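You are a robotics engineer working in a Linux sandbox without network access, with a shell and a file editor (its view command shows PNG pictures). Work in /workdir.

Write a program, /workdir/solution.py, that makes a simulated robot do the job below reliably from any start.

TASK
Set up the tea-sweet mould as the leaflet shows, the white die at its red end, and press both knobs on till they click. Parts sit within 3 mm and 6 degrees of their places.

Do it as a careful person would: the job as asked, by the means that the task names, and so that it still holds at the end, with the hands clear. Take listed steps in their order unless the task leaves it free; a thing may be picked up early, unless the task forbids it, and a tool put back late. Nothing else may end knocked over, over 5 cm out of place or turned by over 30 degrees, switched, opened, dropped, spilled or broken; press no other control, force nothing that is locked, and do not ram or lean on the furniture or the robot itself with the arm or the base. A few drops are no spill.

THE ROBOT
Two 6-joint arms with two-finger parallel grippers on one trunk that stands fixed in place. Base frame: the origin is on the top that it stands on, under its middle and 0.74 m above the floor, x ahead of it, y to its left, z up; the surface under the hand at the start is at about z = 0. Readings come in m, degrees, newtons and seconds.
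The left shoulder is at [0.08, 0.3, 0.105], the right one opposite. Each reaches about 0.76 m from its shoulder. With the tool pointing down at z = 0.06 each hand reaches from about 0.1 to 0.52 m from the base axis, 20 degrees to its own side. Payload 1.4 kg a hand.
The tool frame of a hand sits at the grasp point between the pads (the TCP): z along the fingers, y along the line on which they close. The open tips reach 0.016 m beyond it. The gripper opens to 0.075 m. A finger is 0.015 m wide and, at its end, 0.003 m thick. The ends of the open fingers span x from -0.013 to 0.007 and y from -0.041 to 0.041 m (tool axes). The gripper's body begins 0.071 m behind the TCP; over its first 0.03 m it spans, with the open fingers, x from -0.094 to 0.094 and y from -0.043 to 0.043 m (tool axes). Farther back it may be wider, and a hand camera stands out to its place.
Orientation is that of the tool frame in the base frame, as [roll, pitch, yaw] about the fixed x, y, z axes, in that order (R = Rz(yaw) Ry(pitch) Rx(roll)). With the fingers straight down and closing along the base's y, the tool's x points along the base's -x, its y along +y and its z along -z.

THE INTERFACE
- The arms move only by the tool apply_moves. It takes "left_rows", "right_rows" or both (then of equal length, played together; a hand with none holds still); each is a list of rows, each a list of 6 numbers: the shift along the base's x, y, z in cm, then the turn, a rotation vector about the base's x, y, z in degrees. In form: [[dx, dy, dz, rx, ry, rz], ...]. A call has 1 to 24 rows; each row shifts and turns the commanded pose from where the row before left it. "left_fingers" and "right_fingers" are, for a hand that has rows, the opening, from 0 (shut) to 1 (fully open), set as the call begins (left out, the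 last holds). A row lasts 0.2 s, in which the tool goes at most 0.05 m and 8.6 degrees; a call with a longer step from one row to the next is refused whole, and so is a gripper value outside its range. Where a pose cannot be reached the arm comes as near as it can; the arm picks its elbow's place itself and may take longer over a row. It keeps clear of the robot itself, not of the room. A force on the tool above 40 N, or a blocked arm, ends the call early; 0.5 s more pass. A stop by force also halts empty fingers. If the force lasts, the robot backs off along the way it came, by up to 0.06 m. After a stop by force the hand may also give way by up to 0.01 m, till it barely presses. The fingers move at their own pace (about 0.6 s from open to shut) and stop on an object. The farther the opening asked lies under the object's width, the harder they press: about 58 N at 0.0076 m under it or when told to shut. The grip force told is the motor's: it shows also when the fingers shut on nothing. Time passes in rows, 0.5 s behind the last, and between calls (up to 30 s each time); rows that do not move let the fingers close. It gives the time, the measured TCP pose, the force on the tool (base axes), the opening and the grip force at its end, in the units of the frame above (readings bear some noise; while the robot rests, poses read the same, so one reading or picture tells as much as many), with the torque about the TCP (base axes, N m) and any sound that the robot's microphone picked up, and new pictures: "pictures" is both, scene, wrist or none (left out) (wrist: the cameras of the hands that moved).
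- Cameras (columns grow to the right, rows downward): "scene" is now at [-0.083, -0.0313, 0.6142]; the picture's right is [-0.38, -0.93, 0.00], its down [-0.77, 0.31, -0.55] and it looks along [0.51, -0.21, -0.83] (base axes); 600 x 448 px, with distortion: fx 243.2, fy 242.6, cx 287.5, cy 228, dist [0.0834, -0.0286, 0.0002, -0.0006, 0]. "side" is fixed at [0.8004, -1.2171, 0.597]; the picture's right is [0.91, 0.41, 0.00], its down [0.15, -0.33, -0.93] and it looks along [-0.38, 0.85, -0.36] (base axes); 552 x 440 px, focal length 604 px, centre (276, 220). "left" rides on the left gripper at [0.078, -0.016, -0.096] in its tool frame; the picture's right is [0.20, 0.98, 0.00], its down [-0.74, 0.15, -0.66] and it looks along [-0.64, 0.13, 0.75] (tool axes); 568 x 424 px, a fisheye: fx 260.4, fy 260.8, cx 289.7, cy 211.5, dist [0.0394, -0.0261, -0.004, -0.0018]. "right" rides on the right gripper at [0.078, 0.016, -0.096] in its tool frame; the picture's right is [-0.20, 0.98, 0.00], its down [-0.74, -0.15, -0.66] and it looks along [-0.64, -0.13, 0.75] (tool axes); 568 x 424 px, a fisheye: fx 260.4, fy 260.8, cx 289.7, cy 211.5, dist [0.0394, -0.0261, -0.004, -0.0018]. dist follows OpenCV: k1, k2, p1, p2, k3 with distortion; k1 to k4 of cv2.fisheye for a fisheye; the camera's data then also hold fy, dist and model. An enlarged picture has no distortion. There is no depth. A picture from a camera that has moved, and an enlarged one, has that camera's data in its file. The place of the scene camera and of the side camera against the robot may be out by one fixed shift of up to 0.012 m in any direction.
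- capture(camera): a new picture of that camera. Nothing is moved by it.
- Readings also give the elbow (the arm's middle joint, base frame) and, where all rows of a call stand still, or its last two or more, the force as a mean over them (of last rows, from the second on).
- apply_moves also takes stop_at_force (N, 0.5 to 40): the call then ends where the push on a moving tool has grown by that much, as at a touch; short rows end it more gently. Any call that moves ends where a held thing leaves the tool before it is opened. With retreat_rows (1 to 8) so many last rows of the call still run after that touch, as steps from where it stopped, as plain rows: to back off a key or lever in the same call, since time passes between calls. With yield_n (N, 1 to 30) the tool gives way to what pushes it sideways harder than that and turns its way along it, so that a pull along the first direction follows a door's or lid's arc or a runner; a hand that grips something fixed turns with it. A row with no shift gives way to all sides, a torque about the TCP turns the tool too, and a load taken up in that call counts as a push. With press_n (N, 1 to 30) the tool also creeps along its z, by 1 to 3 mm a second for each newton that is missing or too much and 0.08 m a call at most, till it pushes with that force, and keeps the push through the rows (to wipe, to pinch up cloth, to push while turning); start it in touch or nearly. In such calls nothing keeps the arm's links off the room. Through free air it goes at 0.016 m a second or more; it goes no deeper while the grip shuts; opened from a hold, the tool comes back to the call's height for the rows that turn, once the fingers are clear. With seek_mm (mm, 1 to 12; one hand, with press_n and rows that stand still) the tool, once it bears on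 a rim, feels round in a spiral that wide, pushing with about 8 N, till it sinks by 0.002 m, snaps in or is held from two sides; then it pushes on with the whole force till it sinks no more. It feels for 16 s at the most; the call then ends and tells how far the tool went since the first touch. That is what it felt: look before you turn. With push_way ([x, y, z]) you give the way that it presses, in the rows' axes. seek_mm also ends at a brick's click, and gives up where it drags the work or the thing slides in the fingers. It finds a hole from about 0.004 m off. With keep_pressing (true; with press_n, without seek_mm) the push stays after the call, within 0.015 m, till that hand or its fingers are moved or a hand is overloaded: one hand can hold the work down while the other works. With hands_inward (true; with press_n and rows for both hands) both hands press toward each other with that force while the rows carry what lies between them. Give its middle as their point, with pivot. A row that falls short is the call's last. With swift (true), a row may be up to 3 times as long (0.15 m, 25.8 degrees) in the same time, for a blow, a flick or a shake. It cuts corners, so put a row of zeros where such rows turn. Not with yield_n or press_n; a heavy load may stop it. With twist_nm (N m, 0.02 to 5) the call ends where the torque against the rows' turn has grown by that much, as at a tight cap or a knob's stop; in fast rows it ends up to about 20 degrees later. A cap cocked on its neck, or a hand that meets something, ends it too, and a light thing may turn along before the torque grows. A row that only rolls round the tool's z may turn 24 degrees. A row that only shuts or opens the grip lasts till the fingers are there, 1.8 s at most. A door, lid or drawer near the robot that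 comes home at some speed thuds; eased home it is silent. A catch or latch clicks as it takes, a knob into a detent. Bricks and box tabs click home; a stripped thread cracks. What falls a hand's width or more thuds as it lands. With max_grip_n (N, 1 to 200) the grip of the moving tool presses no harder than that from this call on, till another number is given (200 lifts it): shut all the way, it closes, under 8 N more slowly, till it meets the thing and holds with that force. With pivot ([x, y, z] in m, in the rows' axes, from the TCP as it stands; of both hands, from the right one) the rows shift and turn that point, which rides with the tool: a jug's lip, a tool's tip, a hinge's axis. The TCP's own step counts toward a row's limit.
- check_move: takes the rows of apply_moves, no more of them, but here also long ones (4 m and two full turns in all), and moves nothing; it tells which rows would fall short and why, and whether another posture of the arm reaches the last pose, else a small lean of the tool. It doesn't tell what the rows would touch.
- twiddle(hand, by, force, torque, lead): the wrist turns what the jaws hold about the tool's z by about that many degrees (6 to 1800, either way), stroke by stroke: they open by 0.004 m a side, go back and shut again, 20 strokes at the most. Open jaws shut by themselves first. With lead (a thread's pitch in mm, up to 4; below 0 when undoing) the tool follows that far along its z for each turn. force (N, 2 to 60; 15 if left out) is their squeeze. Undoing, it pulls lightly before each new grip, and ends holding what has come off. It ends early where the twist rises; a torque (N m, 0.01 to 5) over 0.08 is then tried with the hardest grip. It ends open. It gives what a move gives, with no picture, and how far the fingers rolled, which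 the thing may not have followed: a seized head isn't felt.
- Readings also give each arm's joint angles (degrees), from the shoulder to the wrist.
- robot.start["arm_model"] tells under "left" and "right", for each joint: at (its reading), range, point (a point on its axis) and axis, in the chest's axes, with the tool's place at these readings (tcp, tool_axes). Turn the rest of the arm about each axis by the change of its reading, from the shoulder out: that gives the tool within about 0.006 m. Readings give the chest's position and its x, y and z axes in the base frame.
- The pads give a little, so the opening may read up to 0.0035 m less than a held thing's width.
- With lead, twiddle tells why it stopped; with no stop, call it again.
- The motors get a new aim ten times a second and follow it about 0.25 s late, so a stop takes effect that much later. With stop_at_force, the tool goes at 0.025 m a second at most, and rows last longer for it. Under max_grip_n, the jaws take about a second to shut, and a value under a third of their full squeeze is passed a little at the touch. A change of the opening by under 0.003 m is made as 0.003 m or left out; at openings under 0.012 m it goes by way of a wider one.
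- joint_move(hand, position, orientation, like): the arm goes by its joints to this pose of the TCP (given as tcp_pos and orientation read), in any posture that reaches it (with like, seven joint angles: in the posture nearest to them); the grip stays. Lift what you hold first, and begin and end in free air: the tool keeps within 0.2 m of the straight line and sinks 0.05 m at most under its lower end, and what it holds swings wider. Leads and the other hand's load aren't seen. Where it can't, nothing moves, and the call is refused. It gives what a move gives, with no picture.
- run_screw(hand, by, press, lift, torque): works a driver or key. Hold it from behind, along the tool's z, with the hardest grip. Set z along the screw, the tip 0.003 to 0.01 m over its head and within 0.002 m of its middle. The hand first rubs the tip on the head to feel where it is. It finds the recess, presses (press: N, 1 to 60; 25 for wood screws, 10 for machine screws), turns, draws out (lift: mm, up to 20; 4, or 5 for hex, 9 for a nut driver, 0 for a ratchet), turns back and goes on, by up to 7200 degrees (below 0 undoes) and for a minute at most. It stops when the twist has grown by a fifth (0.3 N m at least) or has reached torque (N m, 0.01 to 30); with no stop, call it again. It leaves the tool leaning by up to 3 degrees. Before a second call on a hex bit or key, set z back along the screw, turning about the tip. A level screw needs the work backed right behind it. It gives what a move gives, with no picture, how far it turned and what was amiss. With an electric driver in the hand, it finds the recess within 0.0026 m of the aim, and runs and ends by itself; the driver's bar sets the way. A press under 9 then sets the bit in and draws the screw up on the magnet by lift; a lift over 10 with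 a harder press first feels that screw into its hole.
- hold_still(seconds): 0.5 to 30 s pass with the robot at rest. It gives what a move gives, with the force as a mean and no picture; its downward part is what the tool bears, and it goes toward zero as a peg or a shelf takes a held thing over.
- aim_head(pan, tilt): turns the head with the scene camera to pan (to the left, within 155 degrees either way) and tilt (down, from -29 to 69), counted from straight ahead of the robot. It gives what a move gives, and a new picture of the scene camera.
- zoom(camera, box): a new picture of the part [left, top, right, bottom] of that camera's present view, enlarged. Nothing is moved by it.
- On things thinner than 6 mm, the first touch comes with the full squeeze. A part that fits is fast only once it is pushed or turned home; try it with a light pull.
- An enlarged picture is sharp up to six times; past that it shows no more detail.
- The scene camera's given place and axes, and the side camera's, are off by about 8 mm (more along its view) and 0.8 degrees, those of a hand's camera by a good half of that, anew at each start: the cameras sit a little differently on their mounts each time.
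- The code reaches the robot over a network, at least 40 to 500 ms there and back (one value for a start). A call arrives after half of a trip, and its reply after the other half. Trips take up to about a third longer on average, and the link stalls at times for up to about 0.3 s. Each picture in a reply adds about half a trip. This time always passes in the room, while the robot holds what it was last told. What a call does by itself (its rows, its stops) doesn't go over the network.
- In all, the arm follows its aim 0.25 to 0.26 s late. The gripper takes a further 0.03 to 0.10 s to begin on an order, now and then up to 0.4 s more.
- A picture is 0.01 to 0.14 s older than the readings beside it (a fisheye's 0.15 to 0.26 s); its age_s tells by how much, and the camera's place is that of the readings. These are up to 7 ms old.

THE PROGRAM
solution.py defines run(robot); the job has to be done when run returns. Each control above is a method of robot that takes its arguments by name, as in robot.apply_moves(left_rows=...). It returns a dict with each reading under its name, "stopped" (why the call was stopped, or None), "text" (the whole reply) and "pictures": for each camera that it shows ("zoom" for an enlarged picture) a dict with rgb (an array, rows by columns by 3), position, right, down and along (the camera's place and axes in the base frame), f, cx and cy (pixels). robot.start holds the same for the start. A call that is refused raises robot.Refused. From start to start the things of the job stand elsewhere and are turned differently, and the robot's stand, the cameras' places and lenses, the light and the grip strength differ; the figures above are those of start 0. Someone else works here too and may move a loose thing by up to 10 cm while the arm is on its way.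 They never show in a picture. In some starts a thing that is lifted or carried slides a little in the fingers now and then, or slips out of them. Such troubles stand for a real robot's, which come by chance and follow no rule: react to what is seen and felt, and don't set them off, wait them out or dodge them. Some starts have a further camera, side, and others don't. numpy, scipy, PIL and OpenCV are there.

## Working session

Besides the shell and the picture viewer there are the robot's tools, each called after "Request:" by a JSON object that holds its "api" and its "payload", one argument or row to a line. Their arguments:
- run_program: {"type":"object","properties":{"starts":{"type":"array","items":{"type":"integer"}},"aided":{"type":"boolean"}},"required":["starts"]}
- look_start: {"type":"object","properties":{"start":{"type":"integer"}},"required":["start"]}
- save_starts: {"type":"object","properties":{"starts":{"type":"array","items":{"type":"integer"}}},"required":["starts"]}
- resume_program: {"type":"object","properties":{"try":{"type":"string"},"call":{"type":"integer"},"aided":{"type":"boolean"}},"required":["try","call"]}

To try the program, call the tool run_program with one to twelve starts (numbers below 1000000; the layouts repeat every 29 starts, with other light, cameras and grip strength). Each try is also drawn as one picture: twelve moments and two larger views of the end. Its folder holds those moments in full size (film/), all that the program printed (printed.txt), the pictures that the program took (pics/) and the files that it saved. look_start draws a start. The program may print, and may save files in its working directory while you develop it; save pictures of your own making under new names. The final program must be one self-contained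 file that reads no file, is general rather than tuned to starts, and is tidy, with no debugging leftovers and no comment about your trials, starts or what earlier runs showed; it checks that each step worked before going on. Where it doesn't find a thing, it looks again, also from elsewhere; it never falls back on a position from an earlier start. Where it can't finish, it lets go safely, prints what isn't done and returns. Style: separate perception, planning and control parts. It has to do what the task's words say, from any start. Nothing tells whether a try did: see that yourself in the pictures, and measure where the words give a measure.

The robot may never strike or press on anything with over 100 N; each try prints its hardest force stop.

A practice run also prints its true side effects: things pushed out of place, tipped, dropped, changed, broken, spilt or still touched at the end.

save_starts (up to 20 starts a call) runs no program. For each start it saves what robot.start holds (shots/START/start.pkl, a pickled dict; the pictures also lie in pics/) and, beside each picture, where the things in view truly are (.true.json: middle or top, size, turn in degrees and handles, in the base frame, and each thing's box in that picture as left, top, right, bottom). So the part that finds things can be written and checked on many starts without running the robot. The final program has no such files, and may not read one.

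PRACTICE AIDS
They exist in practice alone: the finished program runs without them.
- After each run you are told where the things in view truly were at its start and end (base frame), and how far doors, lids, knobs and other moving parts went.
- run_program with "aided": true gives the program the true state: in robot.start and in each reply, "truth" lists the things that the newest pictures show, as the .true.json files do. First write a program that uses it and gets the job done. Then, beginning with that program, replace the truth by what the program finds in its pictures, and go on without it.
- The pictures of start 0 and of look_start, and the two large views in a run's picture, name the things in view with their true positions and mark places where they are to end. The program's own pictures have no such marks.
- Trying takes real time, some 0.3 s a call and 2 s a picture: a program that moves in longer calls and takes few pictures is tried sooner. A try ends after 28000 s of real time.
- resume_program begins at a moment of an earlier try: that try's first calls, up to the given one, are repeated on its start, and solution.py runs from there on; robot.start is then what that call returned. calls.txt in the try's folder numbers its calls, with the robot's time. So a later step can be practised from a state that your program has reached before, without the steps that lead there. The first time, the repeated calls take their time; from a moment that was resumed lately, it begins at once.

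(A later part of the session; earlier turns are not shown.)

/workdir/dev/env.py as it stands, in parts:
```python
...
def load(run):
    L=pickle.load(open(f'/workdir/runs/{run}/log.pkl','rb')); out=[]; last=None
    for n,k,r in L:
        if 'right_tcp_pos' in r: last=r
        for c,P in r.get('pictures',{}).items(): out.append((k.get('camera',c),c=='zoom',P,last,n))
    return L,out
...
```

```bash
cd /workdir && cat src/c_shapes.py src/d_vision.py
```

```text
class Box:
    def __init__(self, size, centre=(0, 0, 0)):
        self.half, self.centre = np.array(size) * MM / 2, np.array(centre) * MM
        self.vertices = self.centre + self.half * list(itertools.product((-1, 1), repeat=3))

    def distance(self, points):
        d = abs(points - self.centre) - self.half
        return np.linalg.norm(np.maximum(d, 0), axis=-1) + np.minimum(d.max(-1), 0)


class Cylinder:
    """Upright in its frame; the lower and the upper rim may be rounded."""

    def __init__(self, radius, height, centre=(0, 0, 0), rounding=(0, 0)):
        self.half, self.centre = np.array((radius, height / 2)) * MM, np.array(centre) * MM
        rings = {(radius - r * (1 - np.cos(a)), end * (height / 2 - r * (1 - np.sin(a))))
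                 for end, r in zip((-1, 1), rounding) for a in np.radians((0, 30, 60, 90))}
        self.vertices = self.centre + np.vstack([circle((0, 0, z), r, 48)[0] for r, z in sorted(rings)])

    def distance(self, points):
        p = points - self.centre
        d = np.stack([np.hypot(p[..., 0], p[..., 1]), abs(p[..., 2])], -1) - self.half
        return np.linalg.norm(np.maximum(d, 0), axis=-1) + np.minimum(d.max(-1), 0)


class Hull:
    def __init__(self, vertices):
        self.vertices = np.array(vertices) * MM
        self.planes = ConvexHull(self.vertices).equations

    def distance(self, points):
        return (points @ self.planes[:, :3].T + self.planes[:, 3]).max(-1)


def line(a, b, count):
    """Points and tangents of a straight edge that is given in mm."""
    a, b = np.array(a) * MM, np.array(b) * MM
    return a + (np.arange(count)[:, None] + 0.5) / count * (b - a), np.tile(unit(b - a), (count, 1))


def circle(centre, radius, count):
    """Points and tangents of a level rim that is given in mm."""
    a = (np.arange(count) + 0.5) / count * 2 * np.pi
    return (centre + radius * np.c_[np.cos(a), np.sin(a), 0 * a]) * MM, np.c_[-np.sin(a), np.cos(a), 0 * a]


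def outline(vertices, eye, count):
    """Points and tangents along the silhouette of a convex body, clockwise as the eye sees it."""
    rays = vertices - eye
    along = unit(unit(rays).mean(0))
    right = unit(np.cross(along, X if abs(along[0]) < 0.9 else Y))
    flat = rays @ np.c_[right, np.cross(along, right)] / np.maximum(rays @ along, 1e-3)[:, None]
    ring = cv2.convexHull((flat * 1000).astype(np.float32), returnPoints=False).ravel()
    corners = vertices[np.r_[ring, ring[0]]]
    run = np.r_[0, np.cumsum(np.linalg.norm(np.diff(unit(corners - eye), axis=0), axis=1))]
    at = (np.arange(count) + 0.5) / count * run[-1]
    points = np.stack([np.interp(at, run, column) for column in corners.T], -1)
    return points, unit(np.diff(corners, axis=0)[np.searchsorted(run, at) - 1])


def skin(vertices, spacing):
    """Points that cover the surface of a convex body."""
    points = []
    for corners in vertices[ConvexHull(vertices).simplices]:
        n = int(np.ptp(corners, axis=0).max() / spacing * 2) + 1
        points.append(np.array([(i, j, n - i - j) for i in range(n + 1) for j in range(n + 1 - i)]) @ corners / n)
    points = np.vstack([vertices] + points)
    return points[np.unique(np.round(points / spacing), axis=0, return_index=True)[1]]


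# =====================================================================================================
# The parts, as the leaflet shows them, and the hand (sizes in mm)
# =====================================================================================================

DIE_ORDER = ("white", "yellow", "green", "pink", "blue", "black")
SOCKETS = (-105, -63, -21, 21, 63, 105)
GROOVES = (-135, 135)
PEGS = (-160, 160)
MOULD_TOP, SOCKET_DEPTH, GROOVE_DEPTH, PEG_TOP = 25.2, 11, 6, 76
TRAY_FLOOR = 7 * MM
ON_SIDE = rot(X * np.pi / 2)


class Kind:
    """A convex part with its origin in its middle. It may rest in any of the attitudes `rests`."""

    solid_colour = True

    def __init__(self, name, colour, solid, rests=(np.eye(3),)):
        self.name, self.colour, self.solid, self.solids, self.rests = name, colour, solid, [solid], rests
        self.round = isinstance(solid, Cylinder)
        self.skin = skin(solid.vertices, 7 * MM)

    def depth(self, R):
        """How far the part reaches below its origin in this attitude."""
        return -(self.solid.vertices @ R[2, :3]).min()

    def edges(self, eye):
        return outline(self.solid.vertices, eye, 90)

    def probes(self, eye):
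        """Points that show the part's colour, and points just beside it that do not."""
        points, tangents = outline(self.solid.vertices, eye, 28)
        outward = unit(np.cross(tangents, points - eye))
        return np.vstack([points - outward * 3 * MM, points[::2] * 0.4]), points + outward * 4 * MM


class Plank(Kind):
    """A long piece of wood that is known by its top face and the holes in it."""

    solid_colour = False

    def __init__(self, name, colour, solid, holes):
        super().__init__(name, colour, solid)
        self.holes = holes
        self.x, self.y = solid.half[:2] / MM
        self.bottom, self.top = solid.vertices[[0, -1], 2] / MM

    def long_edges(self, y):
        return [line((-self.x, y, self.top), (self.x, y, self.top), 56)]

    def edge_list(self, eye):
        x, y = self.x, self.y
        edges = [circle((at, 0, self.top), radius, int(12 + radius)) for at, radius in self.holes]
        for s in (-1, 1):
            edges += self.long_edges(s * y) + [line((s * x, -y, self.top), (s * x, y, self.top), 14)]
            if s * eye[1] > (y + 25) * MM:
                edges.append(line((-x, s * y, self.bottom), (x, s * y, self.bottom), 36))
            if s * eye[0] > (x + 25) * MM:
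                edges.append(line((s * x, -y, self.bottom), (s * x, y, self.bottom), 10))
        return edges

    def edges(self, eye):
        return tuple(map(np.vstack, zip(*self.edge_list(eye))))

    def probes(self, eye):
        x, y = self.x - 18, self.y - 6
        inside = [line((-x, s * y, self.top), (x, s * y, self.top), 16)[0] for s in (-1, 1)]
        points, tangents = outline(self.solid.vertices, eye, 48)
        return np.vstack(inside), points + unit(np.cross(tangents, points - eye)) * 7 * MM


class Mould(Plank):
    """The base. Its origin is on the table, and its red end is at -x."""

    def __init__(self):
        super().__init__("mould", "mould wood", Box((380.3, 79.8, MOULD_TOP), (0, 0, MOULD_TOP / 2)),
                         [(at, 14.36) for at in SOCKETS])
        self.solids += [Cylinder(5.8, PEG_TOP - MOULD_TOP, (at, 0, (PEG_TOP + MOULD_TOP) / 2), (0, 2)) for at in PEGS]

    def long_edges(self, y):
        spans = ((-self.x, -144, 8), (-126, 126, 40), (144, self.x, 8))
        return [line((a, y, self.top), (b, y, self.top), count) for a, b, count in spans]

    def edge_list(self, eye):
        across = [at + side for at in GROOVES for side in (-8.8, 8.8)] + [15.7 - self.x]
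        return super().edge_list(eye) + [line((x, -self.y, self.top), (x, self.y, self.top), 14) for x in across]


class Leaflet(Plank):
    """The leaflet on its stand. Its origin is the middle of its lower edge, and it leans towards +y."""

    def __init__(self):
        self.face = np.array([(-210, 0, 2), (210, 0, 2), (210, 193, 265), (-210, 193, 265)])
        Kind.__init__(self, "leaflet", "white", Hull([*self.face, (-210, 193, 0), (210, 193, 0)]))

    def edge_list(self, eye):
        return [line(self.face[i - 1], self.face[i], 30) for i in range(4)]

    def probes(self, eye):
        middle = self.face.mean(0) * MM
        rim = self.edges(eye)[0][::2] - middle
        return middle + np.vstack([rim * 0.92, rim[::3] * 0.5]), middle + rim * 1.08


MOULD = Mould()
LEAFLET = Leaflet()
BOARD = Plank("board", "light wood", Box((356, 54, 20)), [(at, 14.5) for at in SOCKETS] + [(at, 6.3) for at in PEGS])
STICK = Kind("stick", "rosewood", Box((120, 16, 22)), (np.eye(3), ON_SIDE))
KNOB = Kind("knob", "rosewood", Cylinder(13, 26, rounding=(0.5, 4)), (np.eye(3), ON_SIDE))
DIES = [Kind(colour + " die", colour, Cylinder(14, 39, rounding=(1.5, 2.5)), (np.eye(3), ON_SIDE))
        for colour in DIE_ORDER]

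FINGER_TIP = np.array([(7, 0, 16), (-5.5, 0, 16), (7, 3, 16), (-5.5, 3, 16),
                       (7, 0, -12), (7, 8, -12), (-30, 0, -12), (-30, 8, -12)]) * MM
FINGER_ROOT = np.array([(7, 0, -12), (7, 8, -12), (-30, 0, -12), (-30, 8, -12), (-55, 1, -39), (-55, 23, -39),
                        (7, 2, -52), (7, 31, -52), (-55, 2, -52), (-55, 31, -52)]) * MM
FINGER_SLIDE = Box((102, 30, 19), (-43, 17, -61.5)).vertices
PALM = Box((102, 96, 22), (-43, 0, -78)).vertices
CAMERA_CASE = Box((30, 24, 30), (91, 0, -108)).vertices
MAX_OPENING = 75 * MM


def fingers(piece, opening):
    """A piece of the finger on both sides of the tool."""
    return [(piece + Y * opening / 2) * (1, side, 1) for side in (-1, 1)]


# =====================================================================================================
# Perception
# =====================================================================================================

# Each colour against the table's: log(red / green), log(blue / green), their spread, and the range of log brightness.
COLOURS = {
    "table": (0.0, 0.0, 0.028, -0.7, 0.3),
    "white": (0.06, -0.02, 0.03, -0.5, 0.8),
    "black": (0.06, 0.04, 0.06, -4.0, -0.65),
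    "blue": (-0.30, 0.46, 0.16, -1.6, 0.2),
    "green": (-0.28, -0.26, 0.11, -1.4, 0.3),
    "pink": (0.40, 0.09, 0.09, -0.7, 0.5),
    "yellow": (0.20, -0.95, 0.15, -1.0, 0.4),
    "rosewood": (0.56, -0.19, 0.10, -2.5, -0.6),
    "tray wood": (0.35, -0.30, 0.05, -1.8, -0.55),
    "mould wood": (0.34, -0.44, 0.06, -1.1, 0.3),
    "light wood": (0.22, -0.37, 0.06, -1.1, 0.4),
    "red": (1.1, -0.05, 0.25, -0.9, 0.2),
}


class View:
    """One picture, with the camera's pose T in the base frame."""

    def __init__(self, picture, correction=np.eye(4)):
        axes = np.array([picture["right"], picture["down"], picture["along"]]).T
        self.read = pose(rot(rotvec(axes)), picture["position"])
        self.T = correction @ self.read
        self.focal = np.array([picture["f"], picture.get("fy", picture["f"])])
        self.centre = np.array([picture["cx"], picture["cy"]]) - 0.5
        self.model, self.dist = picture.get("model"), picture.get("dist")
        self.image = cv2.GaussianBlur(picture["rgb"].astype(np.float32), (0, 0), 0.7) + 4
        self.size = np.array(self.image.shape[1::-1])
        self.blind = cv2.dilate((self.image.max(2) < 14).astype(np.uint8), np.ones((15, 15))) * (self.model == "fisheye")
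        self.hidden = self.blind.copy()
        self.table = None
        self._shares = None

    @property
    def eye(self):
        return self.T[:3, 3]

    def project(self, points):
        x, y, z = np.moveaxis(apply(inv(self.T), points), -1, 0)
        k = self.dist
        if self.model == "fisheye":
            r = np.hypot(x, y) + 1e-12
            angle = np.arctan2(r, z)
            scale = angle * np.polyval([*k[::-1], 1], np.minimum(angle, 1.3) ** 2) / r
        else:
            scale = 1 / np.maximum(z, 2e-3)
            if self.model == "radial":
                scale *= np.polyval([k[1], k[0], 1], np.minimum((x * x + y * y) * scale ** 2, 2.0))
        return np.stack([x * scale, y * scale], -1) * self.focal + self.centre

    def rays(self, pixels):
        flat = (np.asarray(pixels, float) - self.centre) / self.focal
        seen = np.linalg.norm(flat, axis=-1, keepdims=True) + 1e-12
        true, k = seen, self.dist
        for _ in range(6 if self.model else 0):
            terms = [*k[::-1], 1] if self.model == "fisheye" else [k[1], k[0], 1]
            true = seen / np.polyval(terms, np.minimum(true, 1.3) ** 2)
        angle = true if self.model == "fisheye" else np.arctan(true)
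        return np.concatenate([flat / seen * np.sin(angle), np.cos(angle)], -1) @ self.T[:3, :3].T

    def on_plane(self, pixels, z):
        rays = self.rays(pixels)
        return self.eye + rays * ((z - self.eye[2]) / np.minimum(rays[..., 2:], -1e-3))

    def lookup(self, image, pixels):
        x, y = np.moveaxis(np.clip(np.rint(pixels), 0, self.size - 1).astype(int), -1, 0)
        return image[y, x]

    def shows(self, pixels):
        return ((pixels > 3) & (pixels < self.size - 4)).all(-1) & (self.lookup(self.hidden, pixels) == 0)

    def hide(self, bodies, margin=3):
        """Marks what these convex bodies cover, instead of what was marked before."""
        covered = np.zeros_like(self.blind)
        for vertices in bodies:
            if ((vertices - self.eye) @ self.T[:3, 2]).max() > 0.02:
                polygon = self.project(outline(vertices, self.eye, 60)[0])
                cv2.fillPoly(covered, [np.clip(polygon, -2e4, 2e4).round().astype(np.int32)], 1)
        self.hidden = self.blind | cv2.dilate(covered, np.ones((2 * margin + 1,) * 2))

    def tints(self):
        red, green, blue = np.moveaxis(cv2.GaussianBlur(self.image, (0, 0), 0.6), -1, 0)
        return np.log(np.dstack([red / green, blue / green, (red + green + blue) / 3]))

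    def balance(self, known=None):
        """Takes the table's colour as the reference for all others; `known` is from this camera's last picture."""
        grid = np.stack(np.meshgrid(np.arange(0.1, 0.55, 0.005), np.arange(-0.6, 0.35, 0.005), 0.0), -1).reshape(-1, 3)
        pixels = self.project(grid)
        tints = self.lookup(self.tints(), pixels[self.shows(pixels)])
        self.table = np.array([-0.07, -0.01, 5.0]) if known is None else known
        for width in (0.2, 0.08, 0.04) if known is None else (0.04,):
            near = (np.linalg.norm(tints[:, :2] - self.table[:2], axis=1) < width) & (tints[:, 2] > self.table[2] - 0.8)
            if near.sum() > 150:
                self.table = np.r_[np.median(tints[near, :2], axis=0), np.percentile(tints[near, 2], 65)]
        return self.table

    def share(self, colour):
        """For each pixel, from 0 to 1, how surely it has this colour."""
        if self._shares is None:
            a, b, light = np.moveaxis(self.tints() - self.table.astype(np.float32), -1, 0)
            odds = {}
            for name, (a0, b0, spread, darkest, lightest) in COLOURS.items():
                miss = ((a - a0) ** 2 + (b - b0) ** 2) / spread ** 2 + ((light - np.clip(light, darkest, lightest)) / 0.1) ** 2
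                odds[name] = (1 + miss / 6) ** -4
            total = sum(odds.values()) + 0.002
            self._shares = {name: value / total for name, value in odds.items()}
        return self._shares[colour]


def project_edges(view, T, shape):
    """The shape's edge points that the view shows: base-frame points, pixels and outward normals in the picture."""
    points, tangents = shape.edges(apply(inv(T), view.eye))
    points = apply(T, points)
    pixels = view.project(points)
    along = unit(view.project(points + tangents @ T[:3, :3].T * 1e-4) - pixels)
    shown = view.shows(pixels)
    return points[shown], pixels[shown], np.c_[along[:, 1], -along[:, 0]][shown]


def find_edges(view, pixels, normals, reach, colour):
    """How far along each normal the picture's edge lies, and how clear it is. With a colour, that has to end there."""
    steps = np.arange(-np.ceil(reach) - 3, np.ceil(reach) + 3.1, 0.5)

    def profile(image):
        lines = [(pixels + side * normals[:, ::-1] * (1, -1))[:, None] + steps[:, None] * normals[:, None]
                 for side in (-1.2, 0, 1.2)]
        return sum(cv2.remap(image, at.astype(np.float32), None, cv2.INTER_LINEAR, borderMode=cv2.BORDER_REPLICATE)
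                   for at in lines) / 3

    values = profile(view.image)
    slope = np.linalg.norm(values[:, 2:] - values[:, :-2], axis=2)
    before, here, after = slope[:, 4:-6], slope[:, 5:-5], slope[:, 6:-4]
    clear = np.minimum(here / (values[:, 6:-6].mean(2) + 30) / 0.1, 1) * ((here >= before) & (here > after))
    if colour:
        share = profile(view.share(colour))
        inner, outer = share[:, :-12] + share[:, 2:-10], share[:, 12:] + share[:, 10:-2]
        clear = clear * np.clip((inner - outer) * 0.7, 0.1, 1)
    best = (clear * (1 + 0.002 * here) * np.exp(-0.5 * (steps[6:-6] / reach) ** 2)).argmax(1)
    a, b, c, clear = (column[np.arange(len(best)), best] for column in (before, here, after, clear))
    return steps[6:-6][best] + 0.25 * np.clip((a - c) / (a - 2 * b + c - 1e-6), -2, 2), clear


@dataclass
class Fit:
    T: np.ndarray
    information: np.ndarray     # about a shift and a turn of the shape's origin, in base axes
    matched: int                # edge points that lie on an edge of the picture
    shown: int

    def good(self, least=30, share=0.5):
        return self.matched >= max(least, share * self.shown)


def fit_pose(shape, views, start, spread, prior=None, axes=None, reaches=(4, 3, 2, 1.2, 0.8, 0.8)):
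    """Moves a shape until its edges lie on the pictures' edges.

    `spread` tells how far it may be from `prior`: three shifts and three turns, along and about the
    frame `axes` (base axes at the shape's origin, if left out). `reaches` are search ranges in mm.
    """
    T, prior = start, start if prior is None else prior
    axes = pose(p=prior[:3, 3]) if axes is None else axes
    stiffness = np.diag(np.asarray(spread, float) ** -2)
    for reach in reaches:
        rows, misses, weights, scales = [np.zeros((0, 6))], [[]], [[]], [[]]
        for view in views:
            points, pixels, normals = project_edges(view, T, shape)
            if len(points) == 0:
                continue
            slopes = np.stack([((view.project(points + step) - pixels) * normals).sum(1) for step in np.eye(3) * 1e-5], 1) / 1e-5
            span = np.clip(reach * MM * np.median(np.linalg.norm(slopes, axis=1)), 2, 30)
            miss, clear = find_edges(view, pixels, normals, span, shape.colour if shape.solid_colour else None)
            rows.append(np.c_[slopes, np.cross(points - axes[:3, 3], slopes)] @ np.kron(np.eye(2), axes[:3, :3]))
            misses.append(miss), weights.append(clear * (clear > 0.08)), scales.append(np.full(len(miss), span / 3.5))
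        J, miss, weight, scale = np.vstack(rows), *map(np.concatenate, (misses, weights, scales))
        offset, step = untwist(inv(axes) @ T @ inv(prior) @ axes), np.zeros(6)
        for widen in (3, 2, 1, 1, 1):
            w = weight / (1 + ((miss - J @ step) / (scale * widen)) ** 2) / np.maximum(scale, 0.8) ** 2
            step = np.linalg.solve(J.T * w @ J + stiffness, J.T * w @ miss - stiffness @ offset)
        T = axes @ twist(step) @ inv(axes) @ T
    to_base = np.kron(np.eye(2), axes[:3, :3])
    to_base[:3, 3:] = np.cross(axes[:3, :3].T, T[:3, 3] - axes[:3, 3]).T
    J = J @ np.linalg.inv(to_base)
    matched = (abs(miss - J @ to_base @ step) < 1.6 * scale) & (weight > 0.15)
    return Fit(T, J.T * w @ J, int(matched.sum()), len(miss))


def turned_guesses(shape, view, T, span, count=4):
    """The likeliest poses of a shape if the camera looks up to `span` degrees off its given direction."""
    points, _, normals = project_edges(view, T, shape)
    if len(points) < 20:
        return [T]
    light = np.log(view.image + 30)
    across, down = cv2.Sobel(light, -1, 1, 0) / 8, cv2.Sobel(light, -1, 0, 1) / 8
    slopes = [np.linalg.norm(across * np.cos(a) + down * np.sin(a), axis=2) for a in np.arange(8) * np.pi / 8]
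    evidence = np.dstack([cv2.GaussianBlur(np.minimum(slope, 0.06), (0, 0), view.focal[0] / 130) for slope in slopes])
    evidence = (evidence - 0.7 * evidence.mean(2, keepdims=True)) * (view.hidden == 0)[..., None]
    bins = np.rint(np.arctan2(normals[:, 1], normals[:, 0]) / np.pi * 8).astype(int) % 8
    pans, rolls = np.arange(-span, span + 0.1, 0.7), np.arange(-span, span + 0.1, 1.5)
    turns = np.radians(list(itertools.product(pans, pans, rolls)))
    moves = [view.T @ pose(rot(turn)) @ inv(view.T) for turn in turns]
    scores = np.array([view.lookup(evidence, view.project(apply(move, points)))[np.arange(len(bins)), bins].mean()
                       for move in moves])
    guesses = []
    for _ in range(count):
        best = scores.argmax()
        guesses.append(moves[best] @ T)
        scores[np.linalg.norm(turns - turns[best], axis=1) < 3 * DEG] = -1
    return guesses


def colour_match(kind, view, T, shifts=np.zeros((1, 3))):
    """For the part at each shift of T, up to 1: how well its colour fills its outline and ends there."""
    share = view.share(kind.colour)
    means = []
    for probes, least in zip(kind.probes(apply(inv(T), view.eye)), (0.75, 0.6)):
        pixels = view.project(apply(T, probes) + shifts[:, None])
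        shown = view.shows(pixels)
        means.append((view.lookup(share, pixels) * shown).sum(1) / np.maximum(shown.sum(1), least * len(probes)))
    return means[0] * (1 - means[1]) ** 1.5


def search(kind, view, allowed, floor=TRAY_FLOOR / 2):
    """Poses in which the part may rest in this picture, with their scores. `allowed` picks the places to try."""
    mask = ((view.share(kind.colour) > 0.5) & (view.hidden == 0)).astype(np.uint8)
    count, labels, stats, _ = cv2.connectedComponentsWithStats(cv2.morphologyEx(mask, cv2.MORPH_OPEN, np.ones((2, 2))))
    size = np.ptp(kind.solid.vertices, axis=0)
    pitch, yaw_step = (3 * MM, 15 * DEG) if kind.round else (4 * MM, 6 * DEG) if kind is STICK else (10 * MM, 4 * DEG)
    found = []
    for label in np.flatnonzero(stats[1:, 4] > 25) + 1:
        pixels = np.argwhere(labels == label)[:, ::-1]
        for rest in kind.rests:
            height = floor + kind.depth(rest)
            if kind is LEAFLET:
                spots = view.on_plane(pixels, 0.02) * (1, 1, 0)
            else:
                spots = view.on_plane(pixels, height)
            spots = np.unique(np.round(spots[allowed(spots), :2] / pitch), axis=0) * pitch
            if len(spots) * pitch ** 2 < 0.3 * size[0] * size[1]:
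                continue
            spots = spots[::len(spots) // 1500 + 1]
            middle = spots.mean(0)
            shifts = np.c_[spots - middle, np.zeros(len(spots))]
            spin = 1e-9 if kind.round and rest[2, 2] > 0.5 else 2 * np.pi if kind is LEAFLET else np.pi
            poses = [flat_pose(*middle, height, yaw) @ pose(rest) for yaw in np.arange(0, spin, yaw_step)]
            scores = np.array([colour_match(kind, view, T, shifts) for T in poses])
            for _ in range(2):
                turn, spot = np.unravel_index(scores.argmax(), scores.shape)
                if scores[turn, spot] > 0.25:
                    found.append((scores[turn, spot], shifted(poses[turn], shifts[spot])))
                scores[:, np.linalg.norm(shifts - shifts[spot], axis=1) < size[1] * 1.3] = 0
    return sorted(found, key=lambda hit: -hit[0])
```

```bash
cd /workdir && cat dev/env.py dev/rec.py lay.py mont.py; cat solution.py; ls runs runs/006_start0 runs/006_start0/pics | head -100
```

```text
import sys,glob,pickle,time
sys.path.insert(0,'/workdir'); sys.path.insert(0,'/workdir/dev')
for _f in sorted(glob.glob('/workdir/src/*.py')): exec(compile(open(_f).read(),_f,'exec'))
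from mont import mont
np.set_printoptions(linewidth=200,suppress=True,precision=2)
S6=np.array([1e3]*3+[180/np.pi]*3)
def load(run):
    L=pickle.load(open(f'/workdir/runs/{run}/log.pkl','rb')); out=[]; last=None
    for n,k,r in L:
        if 'right_tcp_pos' in r: last=r
        for c,P in r.get('pictures',{}).items(): out.append((k.get('camera',c),c=='zoom',P,last,n))
    return L,out
def overlay(v,items,sc=1.5,crop=None):
    im=np.clip(v.image-4,0,255); im=np.where((v.hidden>0)[...,None],im*.75+[30,0,30],im).astype(np.uint8); im=cv2.resize(im,None,fx=sc,fy=sc,interpolation=cv2.INTER_CUBIC)
    for shape,T in items:
        for q in project_edges(v,T,shape)[1]: cv2.circle(im,tuple((((q+.5)*sc-.5)*8).round().astype(int).tolist()),6,(0,255,255),-1,cv2.LINE_AA,3)
    if crop is not None: im=im[int(crop[1]*sc):int(crop[3]*sc),int(crop[0]*sc):int(crop[2]*sc)]
    return im
PAL={"table":(90,130,130),"white":(255,255,255),"black":(0,0,0),"blue":(0,0,255),"green":(0,220,0),"pink":(255,130,220),"yellow":(255,255,0),"rosewood":(130,0,40),"tray wood":(90,60,20),"mould wood":(230,120,30),"light wood":(230,200,130),"red":(255,0,0)}
def classes(v): return sum(v.share(c)[...,None]*np.array(PAL[c]) for c in COLOURS).astype(np.uint8)
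"""Recording wrapper for development: pickles every reply (jpeg-free, png pictures kept as arrays)."""
import pickle, numpy as np
class Rec:
    def __init__(s,robot):
        s._r=robot; s.Refused=robot.Refused; s.start=robot.start; s.log=[('start',{},robot.start)]
    def __getattr__(s,n):
        f=getattr(s._r,n)
        def g(**k):
            r=f(**k); s.log.append((n,k,r)); return r
        return g
    def save(s,name='log.pkl'):
        pickle.dump(s.log,open(name,'wb'))
import json,glob,pickle,numpy as np,sys
def things(s):
    T={}
    for f in glob.glob(f'shots/{s}/pics/*.true.json'):
        for t in json.load(open(f))['things']:
            if t['centre'][2]>-0.05: T[(t['name'],tuple(t['centre']))]=t
    return [t for k,t in sorted(T.items())]
if __name__=='__main__':
  for s in sys.argv[1:]:
    st=pickle.load(open(f'shots/{s}/start.pkl','rb'))
    print('---',s,len(st['pictures']),st['head pan, tilt'],st['right_tcp_pos'][:2])
    sh={'sweet mould base':'BASE','six-hole board':'board','rest stick':'st','wooden knob':'kn','tea-sweet mould leaflet':'leaf'}
    print('; '.join(f"{sh.get(t['name'],t['name'].replace(' flower die',''))} {t['centre'][0]:.2f},{t['centre'][1]:.2f}"+(f" {t['yaw']:.0f}" if 'die' not in t['name'] and 'knob' not in t['name'] else '')+(f" tilt{t['tilt']}" if t['tilt'] else '') for t in things(s) if 'tray' not in t['name']))
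import sys
from PIL import Image, ImageDraw
def mont(files,out,cols=2,scale=1.0,labels=None):
    ims=[Image.open(f).convert('RGB') if isinstance(f,str) else Image.fromarray(f) for f in files]
    ims=[i.resize((int(i.width*scale),int(i.height*scale)),Image.LANCZOS) for i in ims]
    w=max(i.width for i in ims);h=max(i.height for i in ims)
    rows=(len(ims)+cols-1)//cols
    M=Image.new('RGB',(w*cols,h*rows))
    for k,i in enumerate(ims):
        M.paste(i,((k%cols)*w,(k//cols)*h))
        lab=labels[k] if labels else (files[k][-28:] if isinstance(files[k],str) else str(k))
        ImageDraw.Draw(M).text(((k%cols)*w+2,(k//cols)*h+2),lab,fill=(255,255,0))
    M.save(out)
if __name__=='__main__':
    mont(sys.argv[4:],sys.argv[1],int(sys.argv[2]),float(sys.argv[3]))
import sys; sys.path.insert(0,'/workdir/dev')
from rec import Rec
exec(open('/workdir/src/a_geometry.py').read()+open('/workdir/src/b_kinematics.py').read())
def run(rb):
    robot=Rec(rb); st=rb.start; Z=[0]*6
    k=Kinematics(st['arm_model']['right'],pose(np.array(st['chest axes']).T,st['chest position']))
    S=st['pictures']['side']; p=np.array([.3,-.42,.2]); d=unit(p+[0,0,.04]-S['position']); r=unit(np.cross(d,UP)); dn=np.cross(d,r)
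    for R in (np.c_[np.cross(d,dn),d,dn],np.c_[d,np.cross(dn,d),dn],np.c_[-d,np.cross(dn,-d),dn]):
        q=k.inverse(pose(R,p)); 
        try: robot.joint_move(hand='right',position=list(p),orientation=list(to_euler(R)))
        except rb.Refused: print('ref',np.degrees(q)); continue
        e=p-dn*.05-S['position']; u=S['cx']+S['f']*(e@S['right'])/(e@S['along']); v=S['cy']+S['f']*(e@S['down'])/(e@S['along'])
        robot.zoom(camera='side',box=[int(u-75),int(v-60),int(u+75),int(v+60)])
    rd=lambda r:pose(from_euler(r['right_orientation']),r['right_tcp_pos'])
    cmd=pose(rot(Y*np.pi),[.3,-.2,.13]); robot.joint_move(hand='right',position=list(cmd[:3,3]),orientation=list(to_euler(cmd)))
    def go(Ts):
        nonlocal cmd; rows=[]
        for T in Ts: rows.append(list(np.r_[(T[:3,3]-cmd[:3,3])*100,np.degrees(rotvec(T@inv(cmd)))])); cmd=T
        return rd(robot.apply_moves(right_rows=rows))
    rng=np.random.default_rng(0); q0=k.inverse(cmd); T0=cmd.copy()
    np.set_printoptions(linewidth=200,suppress=True,precision=2)
    for mode,amp,n,hold in (('plain',0,0,1),('d1',.8,20,1),('d2',.7,10,2),('d3',1.2,20,1),('d4',1.0,10,2)):
        E=[]
        for i in range(10):
            T=shifted(T0,rng.uniform(-.006,.006,3)); q=k.inverse(T); Ts=[T]
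            for j in range(n): Ts+=[k.forward(q+np.array([1,1,-1,1,1,1])*amp*DEG*(1-.8*j/n)*(-1)**j)]*hold
            M=go(Ts+[T,T]); E.append(np.r_[np.degrees(k.inverse(M)-q),(M[:3,3]-T[:3,3])*1e3])
        print(mode,np.mean(E,0),np.std(E,0))
    for s in (1,-1,1,-1):
        q=q0+s*2*DEG*np.array([1,1,-1,1,1,1]); T=k.forward(q); M=go([T,T]); print('lag',s,np.degrees(k.inverse(M)-q))
    for f in (1,.75,.5,.25,0): robot.apply_moves(right_rows=[Z]*4,right_fingers=f,pictures='wrist')
    robot.save()
runs:
001_start0
004_start0
005_start0
005_start12
005_start3
005_start7
006_start0
006_start12
006_start3
007_start0

runs/006_start0:
calls.txt
film
film.png
log.pkl
pics
printed.txt
solution.py

runs/006_start0/pics:
000_left.json
000_left.png
000_right.json
000_right.png
000_scene.json
000_scene.png
000_side.json
000_side.png
003_scene.json
003_scene.png
004_zoom.json
004_zoom.png
006_right.json
006_right.png
008_right.json
008_right.png
010_zoom.json
010_zoom.png
012_right.json
012_right.png
014_right.json
014_right.png
017_right.json
017_right.png
019_right.json
019_right.png
021_right.json
021_right.png
024_right.json
024_right.png
025_zoom.json
025_zoom.png
027_right.json
027_right.png
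030_right.json
030_right.png
032_right.json
032_right.png
034_right.json
034_right.png
041_right.json
041_right.png
043_right.json
043_right.png
048_left.json
048_left.png
049_zoom.json
049_zoom.png
052_left.json
052_left.png
055_left.json
055_left.png
057_left.json
057_left.png
060_left.json
060_left.png
062_left.json
062_left.png
063_zoom.json
063_zoom.png
065_left.json
065_left.png
068_left.json
068_left.png
```

```bash
cd /workdir && cat runs/006_start0/solution.py; cat dev/t8.py dev/t9.py dev/t5.py; python - <<'E'
import sys; sys.path.insert(0,'dev')
from env import *
L,o=load('006_start0')
print(L[0][2].keys()); print(L[0][2]['truth'][:3]); print([ (c,z) for c,z,P,l,n in o]); print({k:v for k,v in o[0][2].items() if k!='rgb'})
E
```

```text
import sys; sys.path.insert(0,'/workdir/dev')
import numpy as np
from rec import Rec
from scipy.spatial.transform import Rotation as Ro
def ori(yaw,tilt=0,az=0,side=0):
    R=Ro.from_euler('z',az,degrees=True)*Ro.from_euler('y',-tilt,degrees=True)*Ro.from_euler('x',side,degrees=True)*Ro.from_euler('z',yaw-az,degrees=True)*Ro.from_euler('y',180,degrees=True)
    return list(R.as_euler('xyz',degrees=True))
def run(rb):
    robot=Rec(rb)
    T={t['name']:t for t in rb.start['truth']}
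    b=T['sweet mould base']; c=np.array(b['centre']); a=np.radians(b['yaw']); ex=np.array([np.cos(a),np.sin(a),0]); c[2]=0
    Z=[0]*6
    robot.joint_move(hand='right',position=[0.15,-0.55,0.15],orientation=ori(-70))
    robot.joint_move(hand='left',position=[0.15,0.55,0.15],orientation=ori(70))
    r=robot.aim_head(pan=-15,tilt=58)
    P=r['pictures']['scene']; d=c+[.05,.02,0]-P['position']; u=P['cx']+P['f']*d@P['right']/(d@P['along']); v=P['cy']+P['f']*d@P['down']/(d@P['along'])
    robot.zoom(camera='scene',box=[int(u-90),int(v-67),int(u+90),int(v+67)])
    rng=np.random.default_rng(1)
    for hand,sy,ss in (('right',-0.3,np.linspace(0.16,-0.16,18)),('left',0.3,np.linspace(-0.2,-0.08,10))):
        for i,s in enumerate(ss):
            p=c+ex*s+[rng.uniform(-.02,.03),rng.uniform(-.02,.02),rng.uniform(.115,.19)]
            d=p[:2]-[0.06,sy]; az=np.degrees(np.arctan2(d[1],d[0])); rad=np.hypot(*d)
            tilt=max(0,(rad-0.36)*280)+rng.uniform(-5,8)
            yaw=az+rng.uniform(-75,75)*(1 if hand=='right' else .6)
            try:
                robot.joint_move(hand=hand,position=list(p),orientation=ori(yaw,tilt,az,rng.uniform(-8,8)))
            except rb.Refused as e:
                print(hand,i,e); continue
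            robot.apply_moves(**{hand+'_rows':[Z]*2},pictures='wrist')
            if i%6==1: robot.zoom(camera=hand,box=[134,0,434,225])
        robot.joint_move(hand=hand,position=[0.15,sy*1.8,0.15],orientation=ori(230*sy))
    robot.save()
exec(open('/workdir/dev/m0.py').read()); sys.path.insert(0,'/workdir'); from mont import mont; from lay import things
import json
np.set_printoptions(linewidth=200,suppress=True,precision=2)
C={}; ims=[]
for s in list(range(30))+[62,1004]:
    st=pickle.load(open(f'shots/{s}/start.pkl','rb')); th=things(s)
    for cam in ('scene','left','right'):
        v=View(st['pictures'][cam]); im=v.rgb.astype(float)+4; F=np.dstack([np.log(im[...,0]/im[...,1]),np.log(im[...,2]/im[...,1]),np.log(im.mean(2))])
        G=np.array([[x,y,0] for x in np.arange(.1,.5,.01) for y in np.arange(-.4,.3,.01)]); u=v.project(apply(inv(v.T),G)).round().astype(int); u=u[(u[:,0]>60)&(u[:,0]<v.w-60)&(u[:,1]>0)&(u[:,1]<v.h)]
        f=F[u[:,1],u[:,0]]; f=f[(abs(f[:,0])<.3)&(f[:,0]-f[:,1]<.12)&(f[:,2]>4.4)]; tab=np.median(f,0); C.setdefault(('table',cam!='scene'),[]).append(tab)
        for t in json.load(open(f'shots/{s}/pics/000_{cam}.true.json'))['things']:
            b=t.get('box'); n=t['name']
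            if t['centre'][2]<0 or b is None: continue
            cx,cy=(b[0]+b[2])//2,(b[1]+b[3])//2
            if cam!='scene' and (b[0]<40 or b[2]>530 or b[1]<5 or b[3]>200): continue
            if cam=='scene' and 'leaflet' in n or n=='zz':
                pass
            r=2 if 'die' in n.split()[-1] or 'knob' in n else 1 if 'stick' in n else 6
            C.setdefault((n,cam!='scene'),[]).append(np.median(F[cy-r:cy+r+1,cx-r:cx+r+1].reshape(-1,3),0)-tab)
    lf=[t for t in th if 'leaflet' in t['name']]
    if lf:
        T=flat_pose(*lf[0]['centre'][:2],0,lf[0]['yaw']*DEG); v=View(st['pictures']['scene'])
        a,b=np.meshgrid(np.linspace(-.03,.24,260),np.linspace(1,.45,150)); P=np.dstack([a,-.0965+.193*b,.265*b]); u=v.project(apply(inv(v.T)@T,P)).astype(np.float32)
        ims.append(cv2.remap(v.rgb,u[...,0],u[...,1],cv2.INTER_CUBIC))
for k in sorted(C): c=np.array(C[k]); print(k,len(c),*np.percentile(c,[10,50,90],axis=0))
mont(ims,'v/a.png',6,1)
exec(open('/workdir/dev/env.py').read())
ims=[]
for run,ii in (('006_start0',(5,7,24)),('006_start3',(5,22,24))):
    L,pics=load(run)
    for i in ii:
        v=View(pics[i][2]); v.balance(); ims.append(classes(v))
mont(ims,'v/a.png',3,.9)
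exec(open('/workdir/dev/m0.py').read())
np.set_printoptions(linewidth=200,suppress=True,precision=2)
D=pickle.load(open('dev/D.pkl','rb'))
def grav(d):
    P,A=d['P'],d['A']; T=d['Tt']
    ms=[(1.5,(P[1]+P[2])/2,2),(1.0,(P[2]+P[3])/2,3),(.45,P[3]*.3+P[4]*.7,4),(.35,P[5],5),(.6,apply(T,[-.04,0,-.09]),6)]
    return np.array([sum(np.cross(c-P[j],[0,0,-9.81*m])@A[j] for m,c,k in ms if k>j) for j in range(6)])
for flex in (0,1):
  for run in ('006_start0','006_start3','006_start12'):
    dd=[d for d in D if d['run']==run]
    def res(x,raw=False):
        TB=dd[0]['TB']@flat_pose(x[0],x[1],0,x[2]); out=[]
        for d in dd:
            y=x[3:21] if d['hand']=='right' else x[21:39]; dq=y[:6]+flex*y[12:]*grav(d); T=np.eye(4)
            for a,p,e in zip(d['A'],d['P'],dq): R=rot(a*e); T=T@pose(R,p-R@p)
            E=inv(d['Tt'])@d['cam']; tool=T@d['Tt']; cam=tool@E@twist(y[6:12])
            tr=TB@d['obs']@inv(E@twist(y[6:12]))
            out.append(np.r_[(tr[:3,3]-tool[:3,3]),rotvec(tr@inv(tool))])
        out=np.array(out)
        if raw: return out
        pr=np.r_[[3*DEG]*6,[.004]*3,[.5*DEG]*3,[.01,.002,.003,.01,.01,.01]]
        return np.r_[(out/([.0007]*3+[.003]*3)).ravel(),x[:3]/[.0003,.0003,.005],x[3:21]/pr,x[21:]/pr]
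    x=least_squares(res,np.zeros(39),loss='soft_l1',x_scale=.01).x; r=res(x,True)*([1e3]*3+[57.3]*3)
    for h,y in (('right',x[3:21]),('left',x[21:])):
        m=np.array([d['hand']==h for d in dd]); print(flex,run,h[0],'dq',y[:6]*57.3,'cam',y[6:9]*1e3,y[9:12]*57.3,'flex',y[12:]*57.3,'rms',r[m].std(0))
print(r[:16]); print([grav(d) for d in dd[:2]])
dict_keys(['stopped', 'text', 't', 'left_tcp_pos', 'left_orientation', 'left_contact_force', 'left_torque', 'left_gripper_width', 'left_gripper_force', 'left_joint angles', 'left_elbow', 'right_tcp_pos', 'right_orientation', 'right_contact_force', 'right_torque', 'right_gripper_width', 'right_gripper_force', 'right_joint angles', 'right_elbow', 'chest position', 'chest axes', 'head pan, tilt', 'truth', 'pictures', 'arm_model'])
[{'name': 'sweet mould base', 'centre': [0.27, -0.15, 0.038], 'size': [0.38, 0.08, 0.076], 'yaw': -94.0, 'tilt': 0, 'foot_top_z': [0.0, 0.076]}, {'name': 'rest stick', 'centre': [0.519, -0.445, 0.011], 'size': [0.016, 0.12, 0.022], 'yaw': -50.0, 'tilt': 0, 'foot_top_z': [0.0, 0.022]}, {'name': 'rest stick', 'centre': [0.339, -0.449, 0.018], 'size': [0.016, 0.12, 0.022], 'yaw': 2.0, 'tilt': 0, 'foot_top_z': [0.007, 0.029]}]
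[('scene', False), ('right', False), ('left', False), ('side', False), ('scene', False), ('scene', True), ('right', False), ('right', False), ('right', True), ('right', False), ('right', False), ('right', False), ('right', False), ('right', False), ('right', False), ('right', True), ('right', False), ('right', False), ('right', False), ('right', False), ('right', False), ('right', False), ('left', False), ('left', True), ('left', False), ('left', False), ('left', False), ('left', False), ('left', False), ('left', True), ('left', False), ('left', False)]
{'position': array([-0.08, -0.03,  0.61]), 'right': array([-0.38, -0.93,  0.  ]), 'down': array([-0.77,  0.31, -0.55]), 'along': array([ 0.51, -0.21, -0.83]), 'f': 243.2, 'cx': 287.5, 'cy': 228.0, 'fy': 242.6, 'dist': array([ 0.08, -0.03,  0.  , -0.  ,  0.  ]), 'model': 'radial', 'age_s': 0.015}
```

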